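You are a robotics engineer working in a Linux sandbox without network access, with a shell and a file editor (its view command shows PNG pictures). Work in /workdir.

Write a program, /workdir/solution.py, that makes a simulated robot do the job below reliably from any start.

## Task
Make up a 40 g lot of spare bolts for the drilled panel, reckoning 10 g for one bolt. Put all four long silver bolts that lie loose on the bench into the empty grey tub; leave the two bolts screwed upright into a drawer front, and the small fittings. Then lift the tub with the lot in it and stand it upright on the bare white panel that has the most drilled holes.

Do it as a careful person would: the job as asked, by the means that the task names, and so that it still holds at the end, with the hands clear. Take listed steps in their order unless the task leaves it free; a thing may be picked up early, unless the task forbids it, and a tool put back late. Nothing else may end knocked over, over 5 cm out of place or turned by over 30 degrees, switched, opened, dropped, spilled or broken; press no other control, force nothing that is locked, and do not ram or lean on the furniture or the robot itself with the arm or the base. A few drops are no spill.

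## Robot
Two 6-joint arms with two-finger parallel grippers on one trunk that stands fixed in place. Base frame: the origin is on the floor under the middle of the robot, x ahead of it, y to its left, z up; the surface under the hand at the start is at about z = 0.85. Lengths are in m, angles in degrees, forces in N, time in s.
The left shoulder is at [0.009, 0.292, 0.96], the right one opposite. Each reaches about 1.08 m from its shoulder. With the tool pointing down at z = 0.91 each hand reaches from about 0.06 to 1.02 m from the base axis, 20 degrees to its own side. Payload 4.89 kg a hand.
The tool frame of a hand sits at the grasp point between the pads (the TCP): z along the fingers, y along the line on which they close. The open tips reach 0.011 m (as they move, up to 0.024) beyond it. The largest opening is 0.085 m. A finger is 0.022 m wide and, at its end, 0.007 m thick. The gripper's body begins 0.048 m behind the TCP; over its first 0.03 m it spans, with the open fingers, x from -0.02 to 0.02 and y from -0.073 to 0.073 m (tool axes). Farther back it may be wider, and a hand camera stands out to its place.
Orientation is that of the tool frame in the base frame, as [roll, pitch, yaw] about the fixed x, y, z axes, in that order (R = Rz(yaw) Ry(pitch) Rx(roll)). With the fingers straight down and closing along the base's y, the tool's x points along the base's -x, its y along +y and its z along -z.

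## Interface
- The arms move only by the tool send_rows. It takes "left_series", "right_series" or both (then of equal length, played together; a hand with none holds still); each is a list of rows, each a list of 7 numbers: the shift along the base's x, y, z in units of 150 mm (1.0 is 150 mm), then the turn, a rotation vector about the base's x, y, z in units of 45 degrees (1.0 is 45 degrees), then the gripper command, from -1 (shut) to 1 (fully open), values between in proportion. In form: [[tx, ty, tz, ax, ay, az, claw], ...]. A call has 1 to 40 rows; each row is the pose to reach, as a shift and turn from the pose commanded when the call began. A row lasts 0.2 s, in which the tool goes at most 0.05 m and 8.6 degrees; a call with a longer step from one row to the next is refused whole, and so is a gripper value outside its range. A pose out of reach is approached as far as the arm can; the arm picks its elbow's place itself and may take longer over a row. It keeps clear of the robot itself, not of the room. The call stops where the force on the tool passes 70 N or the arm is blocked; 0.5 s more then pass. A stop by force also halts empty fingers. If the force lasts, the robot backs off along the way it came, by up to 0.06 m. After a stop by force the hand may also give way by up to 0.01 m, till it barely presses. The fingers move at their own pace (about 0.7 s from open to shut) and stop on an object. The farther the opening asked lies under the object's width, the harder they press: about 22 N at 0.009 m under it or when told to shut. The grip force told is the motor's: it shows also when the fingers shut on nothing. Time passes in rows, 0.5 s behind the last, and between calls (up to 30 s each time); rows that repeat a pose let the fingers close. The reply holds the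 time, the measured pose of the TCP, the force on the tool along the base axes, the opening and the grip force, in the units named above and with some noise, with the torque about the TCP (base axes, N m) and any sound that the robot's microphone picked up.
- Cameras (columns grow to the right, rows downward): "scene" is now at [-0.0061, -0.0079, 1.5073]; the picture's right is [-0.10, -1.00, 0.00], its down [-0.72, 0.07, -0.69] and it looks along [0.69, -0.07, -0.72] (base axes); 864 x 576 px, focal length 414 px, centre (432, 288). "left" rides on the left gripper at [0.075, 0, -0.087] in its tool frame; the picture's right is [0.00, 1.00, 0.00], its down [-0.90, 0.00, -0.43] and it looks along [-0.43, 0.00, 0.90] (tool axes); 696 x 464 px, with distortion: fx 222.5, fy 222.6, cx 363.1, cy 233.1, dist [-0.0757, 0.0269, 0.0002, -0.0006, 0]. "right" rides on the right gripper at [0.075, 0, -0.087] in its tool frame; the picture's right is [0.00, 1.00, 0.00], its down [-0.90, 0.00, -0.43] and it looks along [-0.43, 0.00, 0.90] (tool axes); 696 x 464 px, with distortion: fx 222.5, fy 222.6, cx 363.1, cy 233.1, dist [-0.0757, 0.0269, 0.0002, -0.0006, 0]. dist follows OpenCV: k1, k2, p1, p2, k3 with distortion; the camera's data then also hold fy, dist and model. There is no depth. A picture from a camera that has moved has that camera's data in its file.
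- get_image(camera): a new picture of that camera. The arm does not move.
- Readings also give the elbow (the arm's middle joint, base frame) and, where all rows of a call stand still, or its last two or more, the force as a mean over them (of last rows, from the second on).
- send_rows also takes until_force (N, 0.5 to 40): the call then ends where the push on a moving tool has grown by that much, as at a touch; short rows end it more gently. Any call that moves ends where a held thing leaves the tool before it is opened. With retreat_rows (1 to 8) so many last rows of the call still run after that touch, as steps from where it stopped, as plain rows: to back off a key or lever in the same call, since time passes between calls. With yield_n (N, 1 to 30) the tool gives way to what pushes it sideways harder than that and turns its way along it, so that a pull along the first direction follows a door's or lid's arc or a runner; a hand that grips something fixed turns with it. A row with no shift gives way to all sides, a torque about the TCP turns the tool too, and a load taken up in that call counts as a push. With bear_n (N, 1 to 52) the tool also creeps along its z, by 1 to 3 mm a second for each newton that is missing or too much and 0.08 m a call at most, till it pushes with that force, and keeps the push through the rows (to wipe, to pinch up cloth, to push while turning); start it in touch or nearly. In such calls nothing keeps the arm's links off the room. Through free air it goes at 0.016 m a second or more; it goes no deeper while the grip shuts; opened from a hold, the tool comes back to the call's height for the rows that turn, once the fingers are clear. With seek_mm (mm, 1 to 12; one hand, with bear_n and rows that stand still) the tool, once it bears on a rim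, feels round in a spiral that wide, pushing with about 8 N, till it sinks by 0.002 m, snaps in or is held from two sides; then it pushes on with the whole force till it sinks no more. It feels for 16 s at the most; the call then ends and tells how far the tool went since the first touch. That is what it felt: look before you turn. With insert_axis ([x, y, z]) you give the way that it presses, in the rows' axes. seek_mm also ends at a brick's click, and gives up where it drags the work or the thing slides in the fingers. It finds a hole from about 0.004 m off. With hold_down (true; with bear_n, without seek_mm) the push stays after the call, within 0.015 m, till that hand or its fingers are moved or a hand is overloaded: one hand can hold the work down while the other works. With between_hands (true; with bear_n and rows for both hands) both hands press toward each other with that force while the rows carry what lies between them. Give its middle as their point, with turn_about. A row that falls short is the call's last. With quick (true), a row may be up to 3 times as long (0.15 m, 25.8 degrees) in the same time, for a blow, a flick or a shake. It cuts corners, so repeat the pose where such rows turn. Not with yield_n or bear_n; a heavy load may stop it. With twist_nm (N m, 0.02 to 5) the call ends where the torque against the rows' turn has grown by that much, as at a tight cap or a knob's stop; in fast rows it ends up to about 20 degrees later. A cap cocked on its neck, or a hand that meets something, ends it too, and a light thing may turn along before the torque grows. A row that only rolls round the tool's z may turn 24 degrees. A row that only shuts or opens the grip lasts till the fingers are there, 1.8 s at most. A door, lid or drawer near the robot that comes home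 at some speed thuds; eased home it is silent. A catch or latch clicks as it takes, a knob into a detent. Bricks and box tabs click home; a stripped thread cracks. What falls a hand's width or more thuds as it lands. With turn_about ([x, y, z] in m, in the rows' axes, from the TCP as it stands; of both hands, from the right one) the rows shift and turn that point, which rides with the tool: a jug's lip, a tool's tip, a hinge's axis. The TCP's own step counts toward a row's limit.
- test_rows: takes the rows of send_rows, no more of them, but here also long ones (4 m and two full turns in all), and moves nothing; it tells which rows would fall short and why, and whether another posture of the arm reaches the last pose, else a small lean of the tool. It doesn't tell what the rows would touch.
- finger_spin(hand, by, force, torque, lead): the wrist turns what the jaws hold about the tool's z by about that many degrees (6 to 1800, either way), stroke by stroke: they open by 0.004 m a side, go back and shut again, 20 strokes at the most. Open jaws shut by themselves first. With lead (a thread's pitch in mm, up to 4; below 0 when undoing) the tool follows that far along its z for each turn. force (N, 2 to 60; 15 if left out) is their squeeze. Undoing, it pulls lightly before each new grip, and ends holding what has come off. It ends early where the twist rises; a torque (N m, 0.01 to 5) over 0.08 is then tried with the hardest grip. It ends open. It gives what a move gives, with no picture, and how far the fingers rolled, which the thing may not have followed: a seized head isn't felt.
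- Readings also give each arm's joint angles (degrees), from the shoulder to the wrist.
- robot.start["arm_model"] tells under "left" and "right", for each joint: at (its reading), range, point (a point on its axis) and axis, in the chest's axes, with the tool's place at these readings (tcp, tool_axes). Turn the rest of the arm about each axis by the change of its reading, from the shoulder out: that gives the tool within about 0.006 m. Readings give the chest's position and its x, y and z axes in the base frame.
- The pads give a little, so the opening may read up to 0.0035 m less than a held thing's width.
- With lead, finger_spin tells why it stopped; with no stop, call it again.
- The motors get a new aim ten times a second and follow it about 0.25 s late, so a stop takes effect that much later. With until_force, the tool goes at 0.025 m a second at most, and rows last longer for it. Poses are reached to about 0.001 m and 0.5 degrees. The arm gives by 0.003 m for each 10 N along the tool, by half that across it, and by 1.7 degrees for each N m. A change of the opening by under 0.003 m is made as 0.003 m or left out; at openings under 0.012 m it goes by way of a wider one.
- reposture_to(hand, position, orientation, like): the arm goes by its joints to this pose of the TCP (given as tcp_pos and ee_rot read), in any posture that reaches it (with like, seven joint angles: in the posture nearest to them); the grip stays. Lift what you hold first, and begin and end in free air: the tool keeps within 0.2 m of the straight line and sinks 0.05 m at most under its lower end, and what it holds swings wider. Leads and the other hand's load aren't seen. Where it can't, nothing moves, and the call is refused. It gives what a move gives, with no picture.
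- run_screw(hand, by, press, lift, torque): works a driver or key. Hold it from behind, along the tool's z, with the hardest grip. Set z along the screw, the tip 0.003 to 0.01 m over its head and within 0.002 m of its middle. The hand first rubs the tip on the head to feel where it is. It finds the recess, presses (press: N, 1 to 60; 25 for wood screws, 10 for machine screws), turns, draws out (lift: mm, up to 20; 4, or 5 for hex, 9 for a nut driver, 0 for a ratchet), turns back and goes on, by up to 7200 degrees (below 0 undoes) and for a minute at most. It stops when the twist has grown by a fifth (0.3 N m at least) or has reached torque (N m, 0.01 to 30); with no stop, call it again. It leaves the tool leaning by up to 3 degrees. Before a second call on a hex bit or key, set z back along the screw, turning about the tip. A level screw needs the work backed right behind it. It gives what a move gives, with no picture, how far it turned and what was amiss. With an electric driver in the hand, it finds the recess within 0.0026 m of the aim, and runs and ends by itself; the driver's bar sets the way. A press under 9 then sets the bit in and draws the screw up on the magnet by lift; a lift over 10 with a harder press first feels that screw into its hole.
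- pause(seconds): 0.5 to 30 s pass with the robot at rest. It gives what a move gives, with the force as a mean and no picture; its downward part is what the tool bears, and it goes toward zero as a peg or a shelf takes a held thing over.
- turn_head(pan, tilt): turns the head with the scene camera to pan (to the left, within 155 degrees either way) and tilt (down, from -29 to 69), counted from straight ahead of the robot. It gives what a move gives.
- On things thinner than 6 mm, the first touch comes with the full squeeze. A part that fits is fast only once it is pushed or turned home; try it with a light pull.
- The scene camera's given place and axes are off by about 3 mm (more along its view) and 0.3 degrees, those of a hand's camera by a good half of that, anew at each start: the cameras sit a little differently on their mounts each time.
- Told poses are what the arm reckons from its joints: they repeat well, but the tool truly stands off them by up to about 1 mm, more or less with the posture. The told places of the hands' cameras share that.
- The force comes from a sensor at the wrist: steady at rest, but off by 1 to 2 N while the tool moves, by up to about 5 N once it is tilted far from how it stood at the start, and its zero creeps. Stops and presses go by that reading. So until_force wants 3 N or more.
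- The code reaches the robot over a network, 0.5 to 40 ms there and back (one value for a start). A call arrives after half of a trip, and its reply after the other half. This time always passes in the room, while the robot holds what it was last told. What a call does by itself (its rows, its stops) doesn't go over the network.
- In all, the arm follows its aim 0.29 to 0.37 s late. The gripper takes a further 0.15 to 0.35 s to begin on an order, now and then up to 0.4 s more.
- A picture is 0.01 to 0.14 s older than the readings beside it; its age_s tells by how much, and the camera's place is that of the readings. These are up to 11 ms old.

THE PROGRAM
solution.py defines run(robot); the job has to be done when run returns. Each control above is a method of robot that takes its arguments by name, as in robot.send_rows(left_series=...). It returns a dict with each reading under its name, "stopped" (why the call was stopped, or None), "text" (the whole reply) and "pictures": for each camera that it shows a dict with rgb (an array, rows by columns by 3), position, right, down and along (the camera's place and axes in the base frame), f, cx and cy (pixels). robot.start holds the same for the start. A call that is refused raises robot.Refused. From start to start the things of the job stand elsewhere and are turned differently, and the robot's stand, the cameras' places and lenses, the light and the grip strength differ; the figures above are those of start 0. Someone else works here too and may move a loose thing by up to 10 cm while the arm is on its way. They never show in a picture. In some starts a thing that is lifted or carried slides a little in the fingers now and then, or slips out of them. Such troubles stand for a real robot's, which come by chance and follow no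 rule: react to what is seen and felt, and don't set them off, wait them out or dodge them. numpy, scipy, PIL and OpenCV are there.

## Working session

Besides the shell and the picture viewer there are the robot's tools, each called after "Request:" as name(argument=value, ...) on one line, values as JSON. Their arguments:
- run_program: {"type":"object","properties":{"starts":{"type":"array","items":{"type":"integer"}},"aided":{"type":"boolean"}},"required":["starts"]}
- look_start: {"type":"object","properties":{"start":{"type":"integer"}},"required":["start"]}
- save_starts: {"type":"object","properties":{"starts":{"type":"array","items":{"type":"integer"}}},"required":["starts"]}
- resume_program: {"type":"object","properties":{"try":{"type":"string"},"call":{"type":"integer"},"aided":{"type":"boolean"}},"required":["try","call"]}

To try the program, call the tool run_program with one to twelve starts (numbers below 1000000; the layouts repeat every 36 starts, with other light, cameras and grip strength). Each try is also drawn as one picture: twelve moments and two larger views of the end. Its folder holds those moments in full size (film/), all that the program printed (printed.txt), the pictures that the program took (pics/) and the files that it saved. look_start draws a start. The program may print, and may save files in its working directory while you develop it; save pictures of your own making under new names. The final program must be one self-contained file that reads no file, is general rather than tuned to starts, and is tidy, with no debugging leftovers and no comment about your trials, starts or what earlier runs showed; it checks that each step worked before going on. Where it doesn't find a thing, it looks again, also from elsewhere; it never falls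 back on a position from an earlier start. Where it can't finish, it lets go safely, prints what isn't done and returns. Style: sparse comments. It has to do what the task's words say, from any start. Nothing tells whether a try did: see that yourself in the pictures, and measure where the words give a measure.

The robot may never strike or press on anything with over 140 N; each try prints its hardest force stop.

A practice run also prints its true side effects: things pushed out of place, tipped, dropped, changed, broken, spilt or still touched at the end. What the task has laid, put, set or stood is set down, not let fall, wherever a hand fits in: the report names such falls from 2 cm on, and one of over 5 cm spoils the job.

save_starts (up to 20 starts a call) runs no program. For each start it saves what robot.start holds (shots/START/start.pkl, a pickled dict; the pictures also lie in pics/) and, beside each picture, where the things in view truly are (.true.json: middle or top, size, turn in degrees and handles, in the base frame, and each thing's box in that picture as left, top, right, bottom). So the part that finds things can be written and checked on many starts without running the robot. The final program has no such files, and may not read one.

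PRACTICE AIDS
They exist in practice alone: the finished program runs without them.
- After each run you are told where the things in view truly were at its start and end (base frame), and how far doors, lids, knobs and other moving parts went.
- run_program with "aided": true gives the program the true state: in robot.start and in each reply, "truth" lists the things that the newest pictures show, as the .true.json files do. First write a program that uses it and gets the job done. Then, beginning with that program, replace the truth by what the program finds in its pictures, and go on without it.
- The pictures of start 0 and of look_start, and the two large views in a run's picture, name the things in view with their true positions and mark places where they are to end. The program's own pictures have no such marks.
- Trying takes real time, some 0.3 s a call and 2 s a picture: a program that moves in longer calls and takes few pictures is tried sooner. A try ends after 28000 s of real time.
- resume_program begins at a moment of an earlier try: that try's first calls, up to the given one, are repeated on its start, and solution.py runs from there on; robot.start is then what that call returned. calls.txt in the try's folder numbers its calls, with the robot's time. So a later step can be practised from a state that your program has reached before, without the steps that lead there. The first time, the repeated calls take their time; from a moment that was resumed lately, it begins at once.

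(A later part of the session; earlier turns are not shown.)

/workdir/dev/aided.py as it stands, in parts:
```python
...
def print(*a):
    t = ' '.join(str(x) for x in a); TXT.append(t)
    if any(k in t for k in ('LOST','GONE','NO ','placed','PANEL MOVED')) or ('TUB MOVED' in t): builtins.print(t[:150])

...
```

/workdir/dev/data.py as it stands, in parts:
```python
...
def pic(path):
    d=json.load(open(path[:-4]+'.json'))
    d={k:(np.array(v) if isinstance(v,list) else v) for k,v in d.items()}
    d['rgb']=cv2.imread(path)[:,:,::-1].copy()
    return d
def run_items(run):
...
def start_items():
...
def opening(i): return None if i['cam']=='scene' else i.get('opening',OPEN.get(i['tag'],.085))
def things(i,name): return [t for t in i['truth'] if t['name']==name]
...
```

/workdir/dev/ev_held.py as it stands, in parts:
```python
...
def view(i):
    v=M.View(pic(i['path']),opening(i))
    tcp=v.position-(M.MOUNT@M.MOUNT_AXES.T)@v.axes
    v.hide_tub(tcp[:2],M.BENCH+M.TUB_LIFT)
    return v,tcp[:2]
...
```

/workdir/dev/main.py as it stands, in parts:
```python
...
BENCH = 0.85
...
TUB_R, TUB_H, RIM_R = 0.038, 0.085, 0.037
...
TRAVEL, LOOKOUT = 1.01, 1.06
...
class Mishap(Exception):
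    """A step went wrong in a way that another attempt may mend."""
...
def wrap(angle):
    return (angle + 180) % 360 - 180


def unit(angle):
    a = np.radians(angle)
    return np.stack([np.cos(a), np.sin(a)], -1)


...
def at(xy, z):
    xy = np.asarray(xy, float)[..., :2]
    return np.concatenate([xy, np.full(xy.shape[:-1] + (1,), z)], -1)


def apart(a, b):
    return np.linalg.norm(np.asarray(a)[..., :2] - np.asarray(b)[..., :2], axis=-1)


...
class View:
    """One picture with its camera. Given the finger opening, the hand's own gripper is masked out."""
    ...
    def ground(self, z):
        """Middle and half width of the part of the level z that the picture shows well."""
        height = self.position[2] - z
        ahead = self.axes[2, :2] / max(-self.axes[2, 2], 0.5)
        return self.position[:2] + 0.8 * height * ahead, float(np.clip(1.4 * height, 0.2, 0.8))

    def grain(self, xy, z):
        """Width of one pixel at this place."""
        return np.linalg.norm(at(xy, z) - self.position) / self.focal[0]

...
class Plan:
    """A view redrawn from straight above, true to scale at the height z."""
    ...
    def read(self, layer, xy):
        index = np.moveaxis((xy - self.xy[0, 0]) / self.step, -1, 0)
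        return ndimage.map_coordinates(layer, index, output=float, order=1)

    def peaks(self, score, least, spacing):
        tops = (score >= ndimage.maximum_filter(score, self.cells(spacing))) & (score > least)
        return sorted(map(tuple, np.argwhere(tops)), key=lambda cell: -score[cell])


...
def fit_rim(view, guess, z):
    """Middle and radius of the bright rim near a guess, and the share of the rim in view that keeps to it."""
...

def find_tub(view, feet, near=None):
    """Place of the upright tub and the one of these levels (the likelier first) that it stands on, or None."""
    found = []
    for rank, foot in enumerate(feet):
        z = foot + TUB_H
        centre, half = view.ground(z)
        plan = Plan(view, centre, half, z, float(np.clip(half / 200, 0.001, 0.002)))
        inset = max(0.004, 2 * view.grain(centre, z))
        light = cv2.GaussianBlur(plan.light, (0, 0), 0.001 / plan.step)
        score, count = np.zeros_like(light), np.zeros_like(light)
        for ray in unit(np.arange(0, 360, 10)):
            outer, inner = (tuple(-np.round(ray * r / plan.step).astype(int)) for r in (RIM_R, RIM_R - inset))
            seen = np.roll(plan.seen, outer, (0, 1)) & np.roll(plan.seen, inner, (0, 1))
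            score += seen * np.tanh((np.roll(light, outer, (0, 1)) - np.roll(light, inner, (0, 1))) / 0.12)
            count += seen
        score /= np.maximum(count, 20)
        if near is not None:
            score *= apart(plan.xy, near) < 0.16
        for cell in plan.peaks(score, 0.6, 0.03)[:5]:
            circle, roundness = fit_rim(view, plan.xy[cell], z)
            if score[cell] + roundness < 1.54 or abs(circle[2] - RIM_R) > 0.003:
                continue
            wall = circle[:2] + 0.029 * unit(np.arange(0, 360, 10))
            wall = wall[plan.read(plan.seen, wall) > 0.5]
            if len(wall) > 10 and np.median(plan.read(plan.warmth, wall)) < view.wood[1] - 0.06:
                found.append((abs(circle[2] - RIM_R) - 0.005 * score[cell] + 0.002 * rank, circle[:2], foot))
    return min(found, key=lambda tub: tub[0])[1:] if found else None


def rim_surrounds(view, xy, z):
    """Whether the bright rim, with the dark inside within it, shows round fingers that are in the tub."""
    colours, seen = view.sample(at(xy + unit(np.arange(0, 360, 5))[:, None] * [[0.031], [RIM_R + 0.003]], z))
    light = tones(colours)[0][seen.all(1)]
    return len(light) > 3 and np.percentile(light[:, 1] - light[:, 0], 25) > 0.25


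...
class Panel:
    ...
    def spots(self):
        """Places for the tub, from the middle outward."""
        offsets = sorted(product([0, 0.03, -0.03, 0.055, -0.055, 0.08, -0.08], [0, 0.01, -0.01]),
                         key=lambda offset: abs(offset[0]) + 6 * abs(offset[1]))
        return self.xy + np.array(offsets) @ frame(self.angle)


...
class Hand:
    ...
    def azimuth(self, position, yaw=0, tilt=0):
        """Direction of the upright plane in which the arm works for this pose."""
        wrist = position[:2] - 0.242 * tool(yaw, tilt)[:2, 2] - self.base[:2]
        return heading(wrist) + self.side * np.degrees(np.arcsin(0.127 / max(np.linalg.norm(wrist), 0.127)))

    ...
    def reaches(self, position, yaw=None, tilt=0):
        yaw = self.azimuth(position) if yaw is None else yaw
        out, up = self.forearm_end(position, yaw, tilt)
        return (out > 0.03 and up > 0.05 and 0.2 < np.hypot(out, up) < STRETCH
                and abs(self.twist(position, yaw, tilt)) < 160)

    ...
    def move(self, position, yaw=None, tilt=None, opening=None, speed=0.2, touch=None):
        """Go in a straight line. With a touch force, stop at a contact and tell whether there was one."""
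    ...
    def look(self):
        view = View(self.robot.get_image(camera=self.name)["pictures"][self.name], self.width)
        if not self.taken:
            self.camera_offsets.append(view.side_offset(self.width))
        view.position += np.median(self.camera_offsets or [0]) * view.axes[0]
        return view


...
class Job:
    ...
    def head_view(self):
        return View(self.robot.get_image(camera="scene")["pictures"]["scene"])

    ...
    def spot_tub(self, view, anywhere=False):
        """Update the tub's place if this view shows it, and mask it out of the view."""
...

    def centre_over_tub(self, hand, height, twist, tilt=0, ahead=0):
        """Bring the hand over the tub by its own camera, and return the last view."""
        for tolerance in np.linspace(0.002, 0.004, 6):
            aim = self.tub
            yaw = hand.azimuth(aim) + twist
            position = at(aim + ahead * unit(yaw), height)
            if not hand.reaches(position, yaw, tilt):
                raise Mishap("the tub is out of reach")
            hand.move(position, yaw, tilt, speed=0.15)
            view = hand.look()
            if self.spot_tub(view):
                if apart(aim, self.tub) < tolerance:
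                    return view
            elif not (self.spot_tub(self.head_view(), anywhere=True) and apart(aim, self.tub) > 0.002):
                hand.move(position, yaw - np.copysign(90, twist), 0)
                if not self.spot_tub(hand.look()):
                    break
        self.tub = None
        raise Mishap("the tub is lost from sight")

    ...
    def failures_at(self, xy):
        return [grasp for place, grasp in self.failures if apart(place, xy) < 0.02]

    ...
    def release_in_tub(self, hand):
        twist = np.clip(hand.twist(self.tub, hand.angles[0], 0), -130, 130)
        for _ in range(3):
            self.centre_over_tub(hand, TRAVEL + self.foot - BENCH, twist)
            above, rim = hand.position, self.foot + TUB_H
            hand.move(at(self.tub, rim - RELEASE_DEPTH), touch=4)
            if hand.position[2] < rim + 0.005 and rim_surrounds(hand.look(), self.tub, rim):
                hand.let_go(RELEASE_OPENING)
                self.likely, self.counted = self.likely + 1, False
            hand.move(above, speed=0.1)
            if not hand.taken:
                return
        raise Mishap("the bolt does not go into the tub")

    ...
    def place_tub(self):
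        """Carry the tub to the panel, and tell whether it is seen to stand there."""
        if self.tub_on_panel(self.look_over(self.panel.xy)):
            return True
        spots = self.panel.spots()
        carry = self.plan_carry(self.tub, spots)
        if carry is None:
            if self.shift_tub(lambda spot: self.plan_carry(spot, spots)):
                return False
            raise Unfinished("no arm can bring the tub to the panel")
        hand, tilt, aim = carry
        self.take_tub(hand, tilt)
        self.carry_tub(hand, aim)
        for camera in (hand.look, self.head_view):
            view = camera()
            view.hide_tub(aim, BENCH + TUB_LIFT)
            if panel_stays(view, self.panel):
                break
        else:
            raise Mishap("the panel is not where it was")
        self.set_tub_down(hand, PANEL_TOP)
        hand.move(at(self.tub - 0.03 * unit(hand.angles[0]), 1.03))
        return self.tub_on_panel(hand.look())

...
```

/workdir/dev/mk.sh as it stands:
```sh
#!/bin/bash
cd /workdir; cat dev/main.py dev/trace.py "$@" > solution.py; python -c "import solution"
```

```bash
cd /workdir && python - <<'EOF'
s=open('dev/main.py').read()
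def rep(a,b):
    global s
    assert s.count(a)==1,a
    s=s.replace(a,b)
a=s.index('def find_tub('); b=s.index('def rim_surrounds(')
s=s[:a]+'''def ring_score(plan):
    """For each cell, how well the edges run along a circle of the rim's size round it, bright or dark alike."""
    slopes = [sum(part * ndimage.gaussian_filter(layer, 0.0008 / plan.step, order) / plan.step
                  for part, order in ((1, (1, 0)), (1j, (0, 1)))) for layer in (plan.light, plan.warmth)]
    doubled, power = (ndimage.gaussian_filter(sum(terms), 0.001 / plan.step)
                      for terms in (np.square(slopes), np.abs(slopes) ** 2))
    edges = doubled / (power + 20 ** 2) * plan.seen
    score, count = np.zeros(edges.shape), np.zeros(edges.shape)
    for x, y in unit(np.arange(0, 360, 10)):
        shift = round(-x * RIM_R / plan.step), round(-y * RIM_R / plan.step)
        score += (np.roll(edges, shift, (0, 1)) * complex(x, -y) ** 2).real
        count += np.roll(plan.seen, shift, (0, 1))
    return score / np.maximum(count, 21)


def find_tub(view, feet, near=None):
    """Place of the upright tub and the one of these levels (the likelier first) that it stands on, or None."""
    found = []
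    for rank, foot in enumerate(feet):
        z = foot + TUB_H
        centre, half = view.ground(z)
        plan = Plan(view, centre, half, z, float(np.clip(half / 200, 0.001, 0.002)))
        score = ring_score(plan) * (near is None or apart(plan.xy, near) < 0.16)
        enough = 1.4 if view.grain(centre, z) < 0.0015 else 1.25
        for cell in plan.peaks(score, 0.4, 0.03)[:8]:
            circle, roundness = fit_rim(view, plan.xy[cell], z)
            if score[cell] < min(0.85, enough - roundness) or abs(circle[2] - RIM_R) > 0.003:
                continue
            wall = circle[:2] + 0.029 * unit(np.arange(0, 360, 10))
            wall = wall[plan.read(plan.seen, wall) > 0.5]
            if len(wall) > 10 and np.median(plan.read(plan.warmth, wall)) < view.wood[1] - 0.06:
                cost = abs(circle[2] - RIM_R) - 0.005 * (score[cell] + roundness) + 0.002 * rank
                found.append((cost, circle[:2], foot))
    return min(found, key=lambda tub: tub[0])[1:] if found else None


'''+s[b:]
rep('''            view = hand.look()
            if self.spot_tub(view):
                if apart(aim, self.tub) < tolerance:
                    return view
            elif not (self.spot_tub(self.head_view(), anywhere=True) and apart(aim, self.tub) > 0.002):
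                hand.move(position, yaw - np.copysign(90, twist), 0)
                if not self.spot_tub(hand.look()):
                    break
        self.tub = None
''','''            view = hand.look()
            if not (self.spot_tub(view) or self.regain_tub(hand)):
                break
            if apart(aim, self.tub) < tolerance:
                return view
        self.tub = None
''')
rep('''    def centre_over_tub(self''','''    def regain_tub(self, hand):
        """See from the head whether the tub has moved, else look with the hand turned and come back."""
        place, position, angles = self.tub, hand.position, hand.angles
        if self.spot_tub(self.head_view(), anywhere=True) and apart(place, self.tub) > 0.01:
            return True
        above = at(place, position[2])
        for yaw in hand.azimuth(above) + np.array([-100, 0, 100]):
            if abs(wrap(yaw - angles[0])) > 40 and hand.reaches(above, yaw):
                hand.move(above, yaw, 0)
                if self.spot_tub(hand.look()):
                    hand.move(position, *angles)
                    return True
        return False

    def centre_over_tub(self''')
rep('''        for _ in range(3):
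            self.centre_over_tub(hand, TRAVEL + self.foot - BENCH, twist)
''','''        for turn in (0, 60, 120):
            self.centre_over_tub(hand, TRAVEL + self.foot - BENCH, twist - np.copysign(turn, twist))
''')
rep('''        spots = self.panel.spots()
''','''        spots = sorted(self.panel.spots(), key=lambda spot: len(self.failures_at(spot)))
''')
rep('''        else:
            raise Mishap("the panel is not where it was")
''','''        else:
            self.failures.append((aim, None))
            raise Mishap("the panel is not where it was")
''')
open('dev/main.py','w').write(s)
EOF
cat > dev/ev_tub3.py <<'EOF'
import sys; sys.path.insert(0,'dev')
from data import *
from multiprocessing import Pool
import main as M, v3
def items():
    out=[i for i in start_items() if i['cam']=='scene']
    for r in sorted(glob.glob(sys.argv[1])):
        if not os.path.exists(r+'/log.pkl'): continue
        try: its=run_items(r)
        except AssertionError: continue
        its=[i for i in its if i['tag']!='release_in_tub']
        its=its[:12] if '109' in r else its[:80]
        out+=its if r[-2:] in('79','09') else its[1-int(r[-1])%2::2]
    return out
def one(i):
    t=things(i,'glue tub'); foot=t[0]['foot_top_z'][0] if t else M.BENCH
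    if foot>0.87: return None
    v=M.View(pic(i['path']),opening(i)); r=[]; e=[]
    lv=M.BENCH if foot<0.858 else M.PANEL_TOP
    for m in (v3,M):
        f=m.find_tub(v,(lv,) if v.position[2]>M.BENCH+0.31 else (M.BENCH,M.PANEL_TOP) if lv==M.BENCH else (M.PANEL_TOP,M.BENCH))
        d=M.apart(f[0],np.array(t[0]['centre'])) if t and f else np.nan
        r.append('none' if f is None else 'WRONG' if not d<0.02 else 'ok' if f[1]==lv else 'LEVEL'); e.append(d)
    return i['path'],i['tag'],bool(t),*r,e
if __name__=='__main__':
    with Pool(2) as p: res=[r for r in p.map(one,items(),10) if r]
    import collections
    print(collections.Counter((r[0][-9:-4]=='scene',*r[3:5]) for r in res))
    E=np.array([r[5] for r in res if r[1]=='centre_over_tub' and 'scene' not in r[0]]); print(np.nanpercentile(E,[50,90,99],axis=0).T.round(4))
    for r in res:
        if r[3]=='ok' and r[4]!='ok' or r[4] in('WRONG','LEVEL') or r[4]=='none' and r[1]=='centre_over_tub': print(r[:5],np.round(r[5],3))
EOF
OMP_NUM_THREADS=1 timeout 578 python dev/ev_tub3.py 'runs/02[0-9]_start*'; cat runs/0[12]*/log.txt | grep '!!' | sed 's/.*Mishap//' | cut -c1-60 | sort | uniq -c | sort -rn | head -20; cat runs/0[12]*/log.txt | grep 'rim at bottom' | awk '{print $6, $5, $4}' | sort -g | head -12 | tr '\n' '|'
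```

```text
Counter({(False, 'ok', 'ok'): 356, (False, 'none', 'none'): 146, (True, 'ok', 'ok'): 138, (False, 'none', 'ok'): 28, (True, 'none', 'none'): 15, (True, 'none', 'ok'): 7, (False, 'LEVEL', 'ok'): 3})
[[0.0017 0.0033 0.0056]
 [0.0016 0.0031 0.005 ]]
     29 ('the tub is lost from sight')
      9 ('the panel is lost from sight')
      6 ('the load slipped out')
      5 ('the bolt or the tub has moved')
      2 ('the hand fell short')
      1 ('the panel is not where it was')
      1 ('the grip missed')
      1 ('the fingers did not get down to the bench')
0.29331392 14 True|0.57200587 16 True|0.63781476 15 True|0.6443598 15 True|0.655113 14 True|0.67220294 16 True|0.67261887 15 True|0.6761441 15 True|0.6834829 15 True|0.68664813 13 True|0.6894742 14 True|0.6970395 14 True|
```

```bash
cd /workdir && OMP_NUM_THREADS=1 timeout 578 python dev/ev_tub3.py 'runs/01[0-9]_start*'; grep -l "rim at bottom True 14 0.2933" runs/*/log.txt; grep -E "inspect: |search: |take_bolt: " runs/025_start113/log.txt | cut -c1-40 | tr '\n' '|'; dev/mk.sh
```

```text
Counter({(False, 'ok', 'ok'): 340, (False, 'none', 'none'): 178, (True, 'ok', 'ok'): 123, (False, 'none', 'ok'): 9, (True, 'none', 'none'): 7, (False, 'WRONG', 'ok'): 1, (True, 'none', 'ok'): 1})
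[[0.0016 0.0028 0.004 ]
 [0.0015 0.0029 0.004 ]]
runs/010_start15/log.txt
   search: True|   search: False|   inspect: True|   inspect: True|   take_bolt: right turn180 tilt35 gap0.|   inspect: True|   take_bolt: right turn180 tilt35 gap0.|   search: False|   inspect: True|   inspect: True|   take_bolt: left turn0 tilt35 gap0.150|   search: False|   inspect: True|   inspect: True|   take_bolt: left turn180 tilt35 gap0.1|   search: True|
```

Request:
run_program(starts=[109,110,111,112,114,115,116,117,118,119,120,121], aided=true)

```text
start 109: the program ran to its end; ended at 181 s after 110 calls; force stops 0; side effects: none; picture: runs/026_start109/film.png
truly, at the start (base frame, m): spare cam bolt middle [0.557, 0.362, 0.853], turned -135.0 degrees; glue tub middle [0.631, 0.446, 0.893], turned 30.0 degrees; spare cam bolt middle [0.681, 0.369, 0.853], turned -95.0 degrees; spare cam bolt middle [0.347, 0.556, 0.853], turned -35.0 degrees; spare cam bolt middle [0.373, 0.687, 0.853], turned -135.0 degrees; drilled panel middle [0.85, 0.249, 0.857], turned -104.0 degrees
truly, at the end (base frame, m): spare cam bolt middle [0.86, 0.255, 0.876], turned -6.0 degrees; glue tub middle [0.849, 0.252, 0.908], turned 12.0 degrees; spare cam bolt middle [0.853, 0.249, 0.872], turned -116.0 degrees; spare cam bolt middle [0.872, 0.251, 0.875], turned 178.0 degrees; spare cam bolt middle [0.845, 0.264, 0.878], turned -139.0 degrees; drilled panel middle [0.85, 0.249, 0.857], turned -104.0 degrees
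truly, parts that move: right bench drawer slides from 0 (shut) to 380 (open) mm: 0 at the start, 0 to 0 on the way, 0 at the end; side panel runner roller turns from 0 (shut) to 360 (open) degrees: 0 at the start, 0 to 0 on the way, 0 at the end; screwdriver bit turns from 0 (shut) to 360 (open) degrees: 0 at the start, 0 to 0 on the way, 0 at the end; clutch collar turns from 0 (shut) to 315 (open) degrees: 315 at the start, 315 to 315 on the way, 315 at the end
Done: the tub with the four bolts stands on the drilled panel.

start 110: the program ran to its end; ended at 230 s after 136 calls; force stops 0; side effects: none; picture: runs/026_start110/film.png
truly, at the start (base frame, m): spare cam bolt middle [0.6, -0.188, 0.853], turned -180.0 degrees; glue tub middle [0.554, 0.175, 0.893], turned -104.0 degrees; spare cam bolt middle [0.692, -0.271, 0.853], turned -140.0 degrees; spare cam bolt middle [0.588, 0.098, 0.853], turned -80.0 degrees; spare cam bolt middle [0.7, 0.172, 0.853], turned -180.0 degrees; drilled panel middle [0.695, -0.397, 0.857], turned -168.0 degrees; side panel runner roller middle [0.818, 0.164, 0.868], turned to 0.0 degrees (shut 0.0, open 360.0); drawer runner middle [0.821, 0.3, 0.867], turned -91.0 degrees
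truly, at the end (base frame, m): spare cam bolt middle [0.683, -0.383, 0.875], turned 119.0 degrees; glue tub middle [0.696, -0.395, 0.908], turned -141.0 degrees; spare cam bolt middle [0.683, -0.408, 0.877], turned 47.0 degrees; spare cam bolt middle [0.71, -0.382, 0.872], turned -117.0 degrees; spare cam bolt middle [0.692, -0.407, 0.872], turned 138.0 degrees; drilled panel middle [0.695, -0.397, 0.857], turned -168.0 degrees
truly, parts that move: side panel runner roller turns from 0 (shut) to 360 (open) degrees: 0 at the start, 0 to 0 on the way, 0 at the end; right bench drawer slides from 0 (shut) to 380 (open) mm: 0 at the start, 0 to 0 on the way, 0 at the end; screwdriver bit turns from 0 (shut) to 360 (open) degrees: 0 at the start, 0 to 0 on the way, 0 at the end; clutch collar turns from 0 (shut) to 315 (open) degrees: 315 at the start, 315 to 315 on the way, 315 at the end; screwdriver trigger slides from 0 (shut) to 7 (open) mm: -0 at the start, -0 to -0 on the way, -0 at the end
Trying again: the bolt or the tub has moved.
Done: the tub with the four bolts stands on the drilled panel.

start 111: the program ran to its end; ended at 204 s after 119 calls; force stops 0; side effects: none; picture: runs/026_start111/film.png
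truly, at the start (base frame, m): spare cam bolt middle [0.6, -0.138, 0.853], turned 180.0 degrees; glue tub middle [0.707, 0.113, 0.893], turned -134.0 degrees; spare cam bolt middle [0.692, -0.221, 0.853], turned -140.0 degrees; spare cam bolt middle [0.588, 0.148, 0.853], turned -80.0 degrees; spare cam bolt middle [0.7, 0.222, 0.853], turned 180.0 degrees; drilled panel middle [0.739, -0.424, 0.857], turned -90.0 degrees
truly, at the end (base frame, m): spare cam bolt middle [0.756, -0.421, 0.876], turned 137.0 degrees; glue tub middle [0.739, -0.422, 0.908], turned -176.0 degrees; spare cam bolt middle [0.731, -0.425, 0.878], turned -3.0 degrees; spare cam bolt middle [0.734, -0.422, 0.872], turned -97.0 degrees; spare cam bolt middle [0.741, -0.444, 0.872], turned -80.0 degrees; drilled panel middle [0.739, -0.424, 0.857], turned -90.0 degrees
truly, parts that move: side panel runner roller turns from 0 (shut) to 360 (open) degrees: 0 at the start, 0 to 0 on the way, 0 at the end; right bench drawer slides from 0 (shut) to 380 (open) mm: 0 at the start, 0 to 0 on the way, 0 at the end; screwdriver bit turns from 0 (shut) to 360 (open) degrees: 0 at the start, 0 to 0 on the way, 0 at the end; clutch collar turns from 0 (shut) to 315 (open) degrees: 315 at the start, 315 to 315 on the way, 315 at the end
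Done: the tub with the four bolts stands on the drilled panel.

start 112: the program ran to its end; ended at 196 s after 119 calls; force stops 0; side effects: none; picture: runs/026_start112/film.png
truly, at the start (base frame, m): spare cam bolt middle [0.592, 0.327, 0.853], turned -135.0 degrees; glue tub middle [0.427, 0.436, 0.893], turned -169.0 degrees; spare cam bolt middle [0.716, 0.334, 0.853], turned -95.0 degrees; spare cam bolt middle [0.382, 0.521, 0.853], turned -35.0 degrees; spare cam bolt middle [0.409, 0.652, 0.853], turned -135.0 degrees; drilled panel middle [0.82, 0.2, 0.857], turned -100.0 degrees; side panel runner roller middle [0.497, 0.73, 0.868], turned to 0.0 degrees (shut 0.0, open 360.0); screwdriver bit middle [0.528, 0.982, 1.018], turned to 0.0 degrees (shut 0.0, open 360.0); drawer runner middle [0.403, 0.828, 0.867], turned -46.0 degrees; runner side panel middle [0.417, 0.842, 0.856], turned -46.0 degrees; clutch collar middle [0.51, 1.006, 1.018], turned to 315.0 degrees (shut 0.0, open 315.0); drawer knob middle [0.673, 0.624, 0.871], turned -44.0 degrees; plain drawer front middle [0.673, 0.624, 0.856], turned -44.0 degrees; amber-label battery middle [0.685, 0.802, 0.882], turned -125.0 degrees; direction switch middle [0.465, 1.065, 1.044], slid to 0.0 (shut 0.0, open 0.012); screwdriver trigger middle [0.483, 1.042, 0.976], slid to -0.0 (shut 0.0, open 0.007)
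truly, at the end (base frame, m): spare cam bolt middle [0.836, 0.201, 0.876], turned -110.0 degrees; glue tub middle [0.82, 0.199, 0.908], turned 168.0 degrees; spare cam bolt middle [0.832, 0.194, 0.875], turned -157.0 degrees; spare cam bolt middle [0.822, 0.204, 0.872], turned -49.0 degrees; drilled panel middle [0.82, 0.2, 0.857], turned -100.0 degrees
truly, parts that move: side panel runner roller turns from 0 (shut) to 360 (open) degrees: 0 at the start, 0 to 0 on the way, 0 at the end; screwdriver bit turns from 0 (shut) to 360 (open) degrees: 0 at the start, 0 to 0 on the way, 0 at the end; clutch collar turns from 0 (shut) to 315 (open) degrees: 315 at the start, 315 to 315 on the way, 315 at the end; direction switch slides from 0 (shut) to 12 (open) mm: 0 at the start, 0 to 0 on the way, 0 at the end; screwdriver trigger slides from 0 (shut) to 7 (open) mm: -0 at the start, -0 to -0 on the way, -0 at the end; right bench drawer slides from 0 (shut) to 380 (open) mm: 0 at the start, 0 to 0 on the way, 0 at the end
Done: the tub with the four bolts stands on the drilled panel.

start 114: the program ran to its end; ended at 220 s after 128 calls; force stops 0; side effects: none; picture: runs/026_start114/film.png
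truly, at the start (base frame, m): spare cam bolt middle [0.6, -0.138, 0.853], turned 180.0 degrees; glue tub middle [0.542, 0.029, 0.893], turned -89.0 degrees; spare cam bolt middle [0.692, -0.221, 0.853], turned -140.0 degrees; spare cam bolt middle [0.588, 0.148, 0.853], turned -80.0 degrees; spare cam bolt middle [0.7, 0.222, 0.853], turned 180.0 degrees; drilled panel middle [0.73, -0.428, 0.857], turned 61.0 degrees; side panel runner roller middle [0.818, 0.214, 0.868], turned to 0.0 degrees (shut 0.0, open 360.0)
truly, at the end (base frame, m): spare cam bolt middle [0.728, -0.446, 0.875], turned 111.0 degrees; glue tub middle [0.73, -0.429, 0.908], turned -132.0 degrees; spare cam bolt middle [0.709, -0.428, 0.872], turned 169.0 degrees; spare cam bolt middle [0.74, -0.435, 0.872], turned -118.0 degrees; spare cam bolt middle [0.735, -0.422, 0.876], turned 168.0 degrees; drilled panel middle [0.73, -0.428, 0.857], turned 61.0 degrees
truly, parts that move: side panel runner roller turns from 0 (shut) to 360 (open) degrees: 0 at the start, 0 to 0 on the way, 0 at the end; right bench drawer slides from 0 (shut) to 380 (open) mm: 0 at the start, 0 to 0 on the way, 0 at the end; screwdriver bit turns from 0 (shut) to 360 (open) degrees: 0 at the start, 0 to 0 on the way, 0 at the end; clutch collar turns from 0 (shut) to 315 (open) degrees: 315 at the start, 315 to 315 on the way, 315 at the end
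Done: the tub with the four bolts stands on the drilled panel.

start 115: the program ran to its end; ended at 202 s after 123 calls; force stops 0; side effects: none; picture: runs/026_start115/film.png
truly, at the start (base frame, m): spare cam bolt middle [0.6, -0.138, 0.853], turned 180.0 degrees; glue tub middle [0.709, 0.124, 0.893], turned -74.0 degrees; spare cam bolt middle [0.588, 0.148, 0.853], turned -80.0 degrees; spare cam bolt middle [0.7, 0.222, 0.853], turned 180.0 degrees; drilled panel middle [0.639, -0.438, 0.857], turned 107.0 degrees
truly, at the end (base frame, m): spare cam bolt middle [0.646, -0.432, 0.88], turned 150.0 degrees; glue tub middle [0.637, -0.44, 0.908], turned -120.0 degrees; spare cam bolt middle [0.633, -0.427, 0.882], turned -41.0 degrees; spare cam bolt middle [0.63, -0.429, 0.875], turned 140.0 degrees; spare cam bolt middle [0.629, -0.442, 0.872], turned 104.0 degrees; drilled panel middle [0.639, -0.438, 0.857], turned 107.0 degrees
truly, parts that move: side panel runner roller turns from 0 (shut) to 360 (open) degrees: 0 at the start, 0 to 0 on the way, 0 at the end; right bench drawer slides from 0 (shut) to 380 (open) mm: 0 at the start, 0 to 0 on the way, 0 at the end; screwdriver bit turns from 0 (shut) to 360 (open) degrees: 0 at the start, 0 to 0 on the way, 0 at the end; clutch collar turns from 0 (shut) to 315 (open) degrees: 315 at the start, 315 to 315 on the way, 315 at the end
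Done: the tub with the four bolts stands on the drilled panel.

start 116: the program ran to its end; ended at 177 s after 104 calls; force stops 0; side effects: none; picture: runs/026_start116/film.png
truly, at the start (base frame, m): spare cam bolt middle [0.522, 0.397, 0.853], turned -135.0 degrees; glue tub middle [0.498, 0.519, 0.893], turned 47.0 degrees; spare cam bolt middle [0.646, 0.404, 0.853], turned -95.0 degrees; spare cam bolt middle [0.311, 0.591, 0.853], turned -35.0 degrees; spare cam bolt middle [0.338, 0.723, 0.853], turned -135.0 degrees; drilled panel middle [0.819, 0.291, 0.857], turned -99.0 degrees; inspection sticker middle [0.642, 0.592, 0.862], turned -38.0 degrees; drawer knob middle [0.602, 0.694, 0.871], turned -44.0 degrees; plain drawer front middle [0.602, 0.694, 0.856], turned -44.0 degrees; side panel runner roller middle [0.426, 0.801, 0.868], turned to 0.0 degrees (shut 0.0, open 360.0)
truly, at the end (base frame, m): spare cam bolt middle [0.824, 0.281, 0.872], turned -163.0 degrees; glue tub middle [0.821, 0.291, 0.908], turned 20.0 degrees; spare cam bolt middle [0.835, 0.279, 0.876], turned -85.0 degrees; spare cam bolt middle [0.831, 0.297, 0.876], turned -96.0 degrees; spare cam bolt middle [0.832, 0.312, 0.875], turned 165.0 degrees; drilled panel middle [0.819, 0.291, 0.857], turned -99.0 degrees; inspection sticker middle [0.642, 0.592, 0.862], turned -38.0 degrees
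truly, parts that move: side panel runner roller turns from 0 (shut) to 360 (open) degrees: 0 at the start, 0 to 0 on the way, 0 at the end; right bench drawer slides from 0 (shut) to 380 (open) mm: 0 at the start, 0 to 0 on the way, 0 at the end; screwdriver bit turns from 0 (shut) to 360 (open) degrees: 0 at the start, 0 to 0 on the way, 0 at the end; clutch collar turns from 0 (shut) to 315 (open) degrees: 315 at the start, 315 to 315 on the way, 315 at the end
Done: the tub with the four bolts stands on the drilled panel.

start 117: the program ran to its end; ended at 234 s after 131 calls; force stops 0; side effects: none; picture: runs/026_start117/film.png
truly, at the start (base frame, m): spare cam bolt middle [0.6, -0.138, 0.853], turned 180.0 degrees; glue tub middle [0.707, 0.03, 0.893], turned -48.0 degrees; spare cam bolt middle [0.692, -0.221, 0.853], turned -140.0 degrees; spare cam bolt middle [0.588, 0.148, 0.853], turned -80.0 degrees; spare cam bolt middle [0.7, 0.222, 0.853], turned 180.0 degrees; drilled panel middle [0.708, -0.412, 0.857], turned -156.0 degrees
truly, at the end (base frame, m): spare cam bolt middle [0.709, -0.429, 0.875], turned -28.0 degrees; glue tub middle [0.71, -0.413, 0.908], turned -85.0 degrees; spare cam bolt middle [0.687, -0.415, 0.872], turned 5.0 degrees; spare cam bolt middle [0.712, -0.416, 0.872], turned 56.0 degrees; spare cam bolt middle [0.714, -0.407, 0.876], turned 161.0 degrees; drilled panel middle [0.708, -0.412, 0.857], turned -156.0 degrees
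truly, parts that move: side panel runner roller turns from 0 (shut) to 360 (open) degrees: 0 at the start, 0 to 0 on the way, 0 at the end; right bench drawer slides from 0 (shut) to 380 (open) mm: 0 at the start, 0 to 0 on the way, 0 at the end; screwdriver bit turns from 0 (shut) to 360 (open) degrees: 0 at the start, 0 to 0 on the way, 0 at the end; clutch collar turns from 0 (shut) to 315 (open) degrees: 315 at the start, 315 to 315 on the way, 315 at the end
Done: the tub with the four bolts stands on the drilled panel.

start 118: the program ran to its end; ended at 331 s after 177 calls; force stops 0; side effects: none; picture: runs/026_start118/film.png
truly, at the start (base frame, m): spare cam bolt middle [0.6, -0.138, 0.853], turned -180.0 degrees; glue tub middle [0.624, -0.001, 0.893], turned 74.0 degrees; spare cam bolt middle [0.692, -0.221, 0.853], turned -140.0 degrees; spare cam bolt middle [0.588, 0.148, 0.853], turned -80.0 degrees; spare cam bolt middle [0.7, 0.222, 0.853], turned -180.0 degrees; drilled panel middle [0.697, -0.44, 0.857], turned 126.0 degrees; side panel runner roller middle [0.818, 0.214, 0.868], turned to 0.0 degrees (shut 0.0, open 360.0)
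truly, at the end (base frame, m): glue tub middle [0.695, -0.44, 0.908], turned 35.0 degrees; spare cam bolt middle [0.682, -0.42, 0.876], turned 133.0 degrees; spare cam bolt middle [0.695, -0.435, 0.876], turned -86.0 degrees; spare cam bolt middle [0.693, -0.421, 0.876], turned -71.0 degrees; drilled panel middle [0.697, -0.44, 0.857], turned 126.0 degrees
truly, parts that move: side panel runner roller turns from 0 (shut) to 360 (open) degrees: 0 at the start, 0 to 0 on the way, 0 at the end; right bench drawer slides from 0 (shut) to 380 (open) mm: 0 at the start, 0 to 0 on the way, 0 at the end; screwdriver bit turns from 0 (shut) to 360 (open) degrees: 0 at the start, 0 to 0 on the way, 0 at the end; clutch collar turns from 0 (shut) to 315 (open) degrees: 315 at the start, 315 to 315 on the way, 315 at the end; screwdriver trigger slides from 0 (shut) to 7 (open) mm: -0 at the start, -0 to -0 on the way, -0 at the end; left bench drawer slides from 0 (shut) to 380 (open) mm: 0 at the start, 0 to 0 on the way, 0 at the end
Done: the tub with the four bolts stands on the drilled panel.

start 119: the program ran to its end; ended at 200 s after 111 calls; force stops 0; side effects: none; picture: runs/026_start119/film.png
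truly, at the start (base frame, m): spare cam bolt middle [0.6, -0.138, 0.853], turned 180.0 degrees; glue tub middle [0.693, 0.124, 0.893], turned -80.0 degrees; spare cam bolt middle [0.692, -0.221, 0.853], turned -140.0 degrees; spare cam bolt middle [0.588, 0.148, 0.853], turned -80.0 degrees; spare cam bolt middle [0.7, 0.222, 0.853], turned 180.0 degrees; drilled panel middle [0.672, -0.426, 0.857], turned 61.0 degrees
truly, at the end (base frame, m): spare cam bolt middle [0.675, -0.426, 0.876], turned 131.0 degrees; glue tub middle [0.671, -0.425, 0.908], turned -124.0 degrees; spare cam bolt middle [0.654, -0.437, 0.872], turned 25.0 degrees; spare cam bolt middle [0.684, -0.418, 0.872], turned 65.0 degrees; spare cam bolt middle [0.679, -0.431, 0.875], turned 138.0 degrees; drilled panel middle [0.672, -0.426, 0.857], turned 61.0 degrees
truly, parts that move: side panel runner roller turns from 0 (shut) to 360 (open) degrees: 0 at the start, 0 to 0 on the way, 0 at the end; right bench drawer slides from 0 (shut) to 380 (open) mm: 0 at the start, 0 to 0 on the way, 0 at the end; screwdriver bit turns from 0 (shut) to 360 (open) degrees: 0 at the start, 0 to 0 on the way, 0 at the end; clutch collar turns from 0 (shut) to 315 (open) degrees: 315 at the start, 315 to 315 on the way, 315 at the end
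Done: the tub with the four bolts stands on the drilled panel.

start 120: the program ran to its end; ended at 264 s after 145 calls; force stops 0; side effects: none; picture: runs/026_start120/film.png
truly, at the start (base frame, m): spare cam bolt middle [0.6, -0.138, 0.853], turned 180.0 degrees; glue tub middle [0.719, 0.011, 0.893], turned -98.0 degrees; spare cam bolt middle [0.692, -0.221, 0.853], turned -140.0 degrees; spare cam bolt middle [0.588, 0.148, 0.853], turned -80.0 degrees; spare cam bolt middle [0.7, 0.222, 0.853], turned 180.0 degrees; drilled panel middle [0.646, -0.408, 0.857], turned -148.0 degrees; side panel runner roller middle [0.818, 0.214, 0.868], turned to 0.0 degrees (shut 0.0, open 360.0)
truly, at the end (base frame, m): spare cam bolt middle [0.653, -0.396, 0.872], turned 145.0 degrees; glue tub middle [0.647, -0.406, 0.908], turned -132.0 degrees; spare cam bolt middle [0.653, -0.394, 0.879], turned -179.0 degrees; spare cam bolt middle [0.639, -0.401, 0.876], turned 33.0 degrees; spare cam bolt middle [0.625, -0.412, 0.875], turned 90.0 degrees; drilled panel middle [0.646, -0.408, 0.857], turned -148.0 degrees
truly, parts that move: side panel runner roller turns from 0 (shut) to 360 (open) degrees: 0 at the start, 0 to 0 on the way, 0 at the end; right bench drawer slides from 0 (shut) to 380 (open) mm: 0 at the start, 0 to 0 on the way, 0 at the end; screwdriver bit turns from 0 (shut) to 360 (open) degrees: 0 at the start, 0 to 0 on the way, 0 at the end
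Done: the tub with the four bolts stands on the drilled panel.

start 121: the program ran to its end; ended at 213 s after 122 calls; force stops 0; side effects: none; picture: runs/026_start121/film.png
truly, at the start (base frame, m): spare cam bolt middle [0.592, 0.327, 0.853], turned -135.0 degrees; glue tub middle [0.453, 0.496, 0.893], turned 53.0 degrees; spare cam bolt middle [0.382, 0.521, 0.853], turned -35.0 degrees; spare cam bolt middle [0.409, 0.652, 0.853], turned -135.0 degrees; drilled panel middle [0.916, 0.323, 0.857], turned 128.0 degrees; side panel runner roller middle [0.497, 0.73, 0.868], turned to 0.0 degrees (shut 0.0, open 360.0); drawer knob middle [0.673, 0.624, 0.871], turned -44.0 degrees; plain drawer front middle [0.673, 0.624, 0.856], turned -44.0 degrees; inspection sticker middle [0.713, 0.522, 0.862], turned -38.0 degrees; right bench drawer middle [0.52, 0.549, 0.729], slid to 0.0 (shut 0.0, open 0.38); drawer runner middle [0.403, 0.828, 0.867], turned -46.0 degrees
truly, at the end (base frame, m): spare cam bolt middle [0.92, 0.315, 0.872], turned -151.0 degrees; glue tub middle [0.917, 0.322, 0.908], turned 26.0 degrees; spare cam bolt middle [0.933, 0.337, 0.872], turned 48.0 degrees; spare cam bolt middle [0.933, 0.326, 0.872], turned -140.0 degrees; spare cam bolt middle [0.917, 0.335, 0.872], turned -148.0 degrees; drilled panel middle [0.916, 0.323, 0.857], turned 128.0 degrees
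truly, parts that move: side panel runner roller turns from 0 (shut) to 360 (open) degrees: 0 at the start, 0 to 0 on the way, 0 at the end; right bench drawer slides from 0 (shut) to 380 (open) mm: 0 at the start, 0 to 0 on the way, 0 at the end; screwdriver bit turns from 0 (shut) to 360 (open) degrees: 0 at the start, 0 to 0 on the way, 0 at the end; clutch collar turns from 0 (shut) to 315 (open) degrees: 315 at the start, 315 to 315 on the way, 315 at the end
Done: the tub with the four bolts stands on the drilled panel.
```

```bash
cd /workdir && for r in runs/026_start*; do echo "$r regain:$(grep -c 'picture.*regain' $r/log.txt) lookover:$(grep -c 'picture.*look_over' $r/log.txt) insp-:$(grep -c 'inspect: False' $r/log.txt) floor: $(grep 'floor change' $r/log.txt | awk '{print $3}' | tr '\n' ' ') rim: $(grep 'rim at' $r/log.txt | awk '{printf "%.2f ", $6}') shift:$(grep -c shift_tub: $r/log.txt)"; done; grep -B12 '!!' runs/026_start110/log.txt | cut -c1-200 | head -16; echo; grep -v "^#[0-9]* [0-9]" runs/026_start118/log.txt | grep -E "spot_bolts|search:|inspect:|take_bolt:" | cut -c1-170 | uniq | head -50
```

```text
runs/026_start109 regain:0 lookover:1 insp-:0 floor: 181 276 207 365  rim: 1.43 1.15 0.90 0.87  shift:0
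runs/026_start110 regain:0 lookover:1 insp-:0 floor: 570 546 459 323  rim: 1.28 1.15 0.89 0.82  shift:0
runs/026_start111 regain:0 lookover:1 insp-:0 floor: 208 321 267 410  rim: 0.97 0.75 0.76 0.75  shift:0
runs/026_start112 regain:0 lookover:1 insp-:0 floor: 624 501 406 403  rim: 1.42 1.52 1.28 1.11  shift:0
runs/026_start114 regain:0 lookover:2 insp-:0 floor: 463 466 486 483  rim: 1.68 1.15 1.43 1.62  shift:0
runs/026_start115 regain:0 lookover:1 insp-:0 floor: 171 276 85 168  rim: 0.73 0.98 0.82 0.81  shift:0
runs/026_start116 regain:0 lookover:1 insp-:0 floor: 108 288 180 350  rim: 1.12 0.98 1.14 1.03  shift:0
runs/026_start117 regain:0 lookover:1 insp-:0 floor: 429 209 483 316  rim: 1.13 0.92 0.86 0.91  shift:0
runs/026_start118 regain:0 lookover:16 insp-:0 floor: 586 268 530 379  rim: 1.23 1.24 0.92 1.14  shift:0
runs/026_start119 regain:0 lookover:1 insp-:0 floor: 150 177 315 374  rim: 0.76 0.55 0.77 0.77  shift:0
runs/026_start120 regain:0 lookover:5 insp-:0 floor: 245 348 167 264  rim: 1.43 1.38 0.57 1.42  shift:0
runs/026_start121 regain:0 lookover:2 insp-:0 floor: 593 251 398 387 92  rim: 1.28 1.42 1.34 0.99  shift:1
   spot_tub: True [0.5528, 0.1748] 0.85 err[-1.2, -0.2] yaw-104.0 tilt0
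   tub_has_gained: False sure0 likely0
#9 14.7 left n8  P[0.6491, 0.1088, 1.0096] R[179.8, 0.0, -169.2] F[-0.5, -0.2, -0.5] w0.0504 J[16.3, 24.1, 0.0, 80.1, 104.1, 90.2, 27.1]  
#10 picture left inspect
   spot_tub: True [0.5537, 0.1738] 0.85 err[-0.3, -1.2] yaw-104.0 tilt0
   spot_bolts: ['[0.5877, 0.0975] a11 d0.37 err[-0.3, -0.5] yaw-80.0 tilt90', '[0.6971, 0.1681] a101 d0.41 err[-2.9, -3.9] yaw-180.0 tilt90']
   inspect: True
#11 16.8 left n5  P[0.6429, 0.1077, 0.9908] R[-179.8, -34.6, -169.2] F[-0.4, -1.4, -0.4] w0.0204 J[11.7, 42.2, 0.0, 52.3, 62.1, 77.3, 18.9]  
#12 19.8 left n2 5 P[0.6425, 0.1089, 0.9324] R[-179.9, -34.8, -169.2] F[0.7, -2.1, 0.3] w0.0204 J[11.6, 43.6, 0.0, 58.6, 69.5, 77.3, 18.7]  
#13 picture left take_bolt
   spot_tub: True [0.6117, 0.202] 0.85 err[-2.3, -2.0] yaw-101.0 tilt0
   spot_bolts: ['[0.5848, 0.097] a11 d0.29 err[-3.2, -1.0] yaw-80.0 tilt90']
   !! take_bolt: Mishap('the bolt or the tub has moved')

   spot_bolts: ['[0.5968, -0.1352] a87 d0.36 err[-3.2, 2.8] yaw-180.0 tilt90', '[0.5843, 0.1502] a11 d0.42 err[-3.7, 2.2] yaw-80.0 tilt90', '[0.6864, -0.216] a131 d0.38 e
   search: True
   spot_bolts: ['[0.6914, -0.2203] a131 d0.38 err[-0.6, 0.7] yaw-140.0 tilt90', '[0.5992, -0.1363] a89 d0.36 err[-0.8, 1.7] yaw-180.0 tilt90']
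   inspect: True
   spot_bolts: ['[0.5993, -0.1363] a89 d0.36 err[-0.7, 1.7] yaw-180.0 tilt90']
   take_bolt: right turn180 tilt35 gap0.091 w0.0061
   spot_bolts: ['[0.5864, 0.1481] a11 d0.42 err[-1.6, 0.1] yaw-80.0 tilt90']
   inspect: True
   spot_bolts: ['[0.5855, 0.1485] a11 d0.42 err[-2.5, 0.5] yaw-80.0 tilt90']
   take_bolt: left turn0 tilt35 gap0.051 w0.0061
   spot_bolts: ['[0.6911, -0.219] a131 d0.38 err[-0.9, 2.0] yaw-140.0 tilt90']
   inspect: True
   spot_bolts: ['[0.691, -0.2192] a129 d0.38 err[-1.0, 1.8] yaw-140.0 tilt90']
   take_bolt: right turn180 tilt35 gap0.179 w0.0061
   spot_bolts: ['[0.4512, -0.5378] a179 d1.12 err[-177.8, -527.8] yaw164.0 tilt90']
   spot_bolts: []
   spot_bolts: ['[0.4529, -0.5527] a179 d1.12 err[-176.1, -542.7] yaw164.0 tilt90']
   spot_bolts: []
   spot_bolts: ['[0.6988, 0.2231] a93 d0.72 err[-1.2, 1.1] yaw-180.0 tilt90']
   spot_bolts: []
   spot_bolts: ['[0.4622, -0.2223] a93 d1.10 err[-237.8, -444.3] yaw-180.0 tilt90']
   spot_bolts: []
   spot_bolts: ['[0.4963, -0.0522] a87 d1.14 err[-203.7, -274.2] yaw-180.0 tilt90']
   spot_bolts: ['[0.6993, 0.2231] a91 d0.72 err[-0.7, 1.1] yaw-180.0 tilt90']
   spot_bolts: []
   spot_bolts: ['[0.6999, 0.2217] a91 d0.31 err[-0.1, -0.3] yaw-180.0 tilt90']
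   search: True
   spot_bolts: ['[0.6995, 0.2242] a93 d0.31 err[-0.5, 2.2] yaw-180.0 tilt90']
   inspect: True
   spot_bolts: ['[0.7006, 0.2217] a91 d0.31 err[0.6, -0.3] yaw-180.0 tilt90']
   take_bolt: left turn0 tilt35 gap0.185 w0.0061
   spot_bolts: []
   search: True
```

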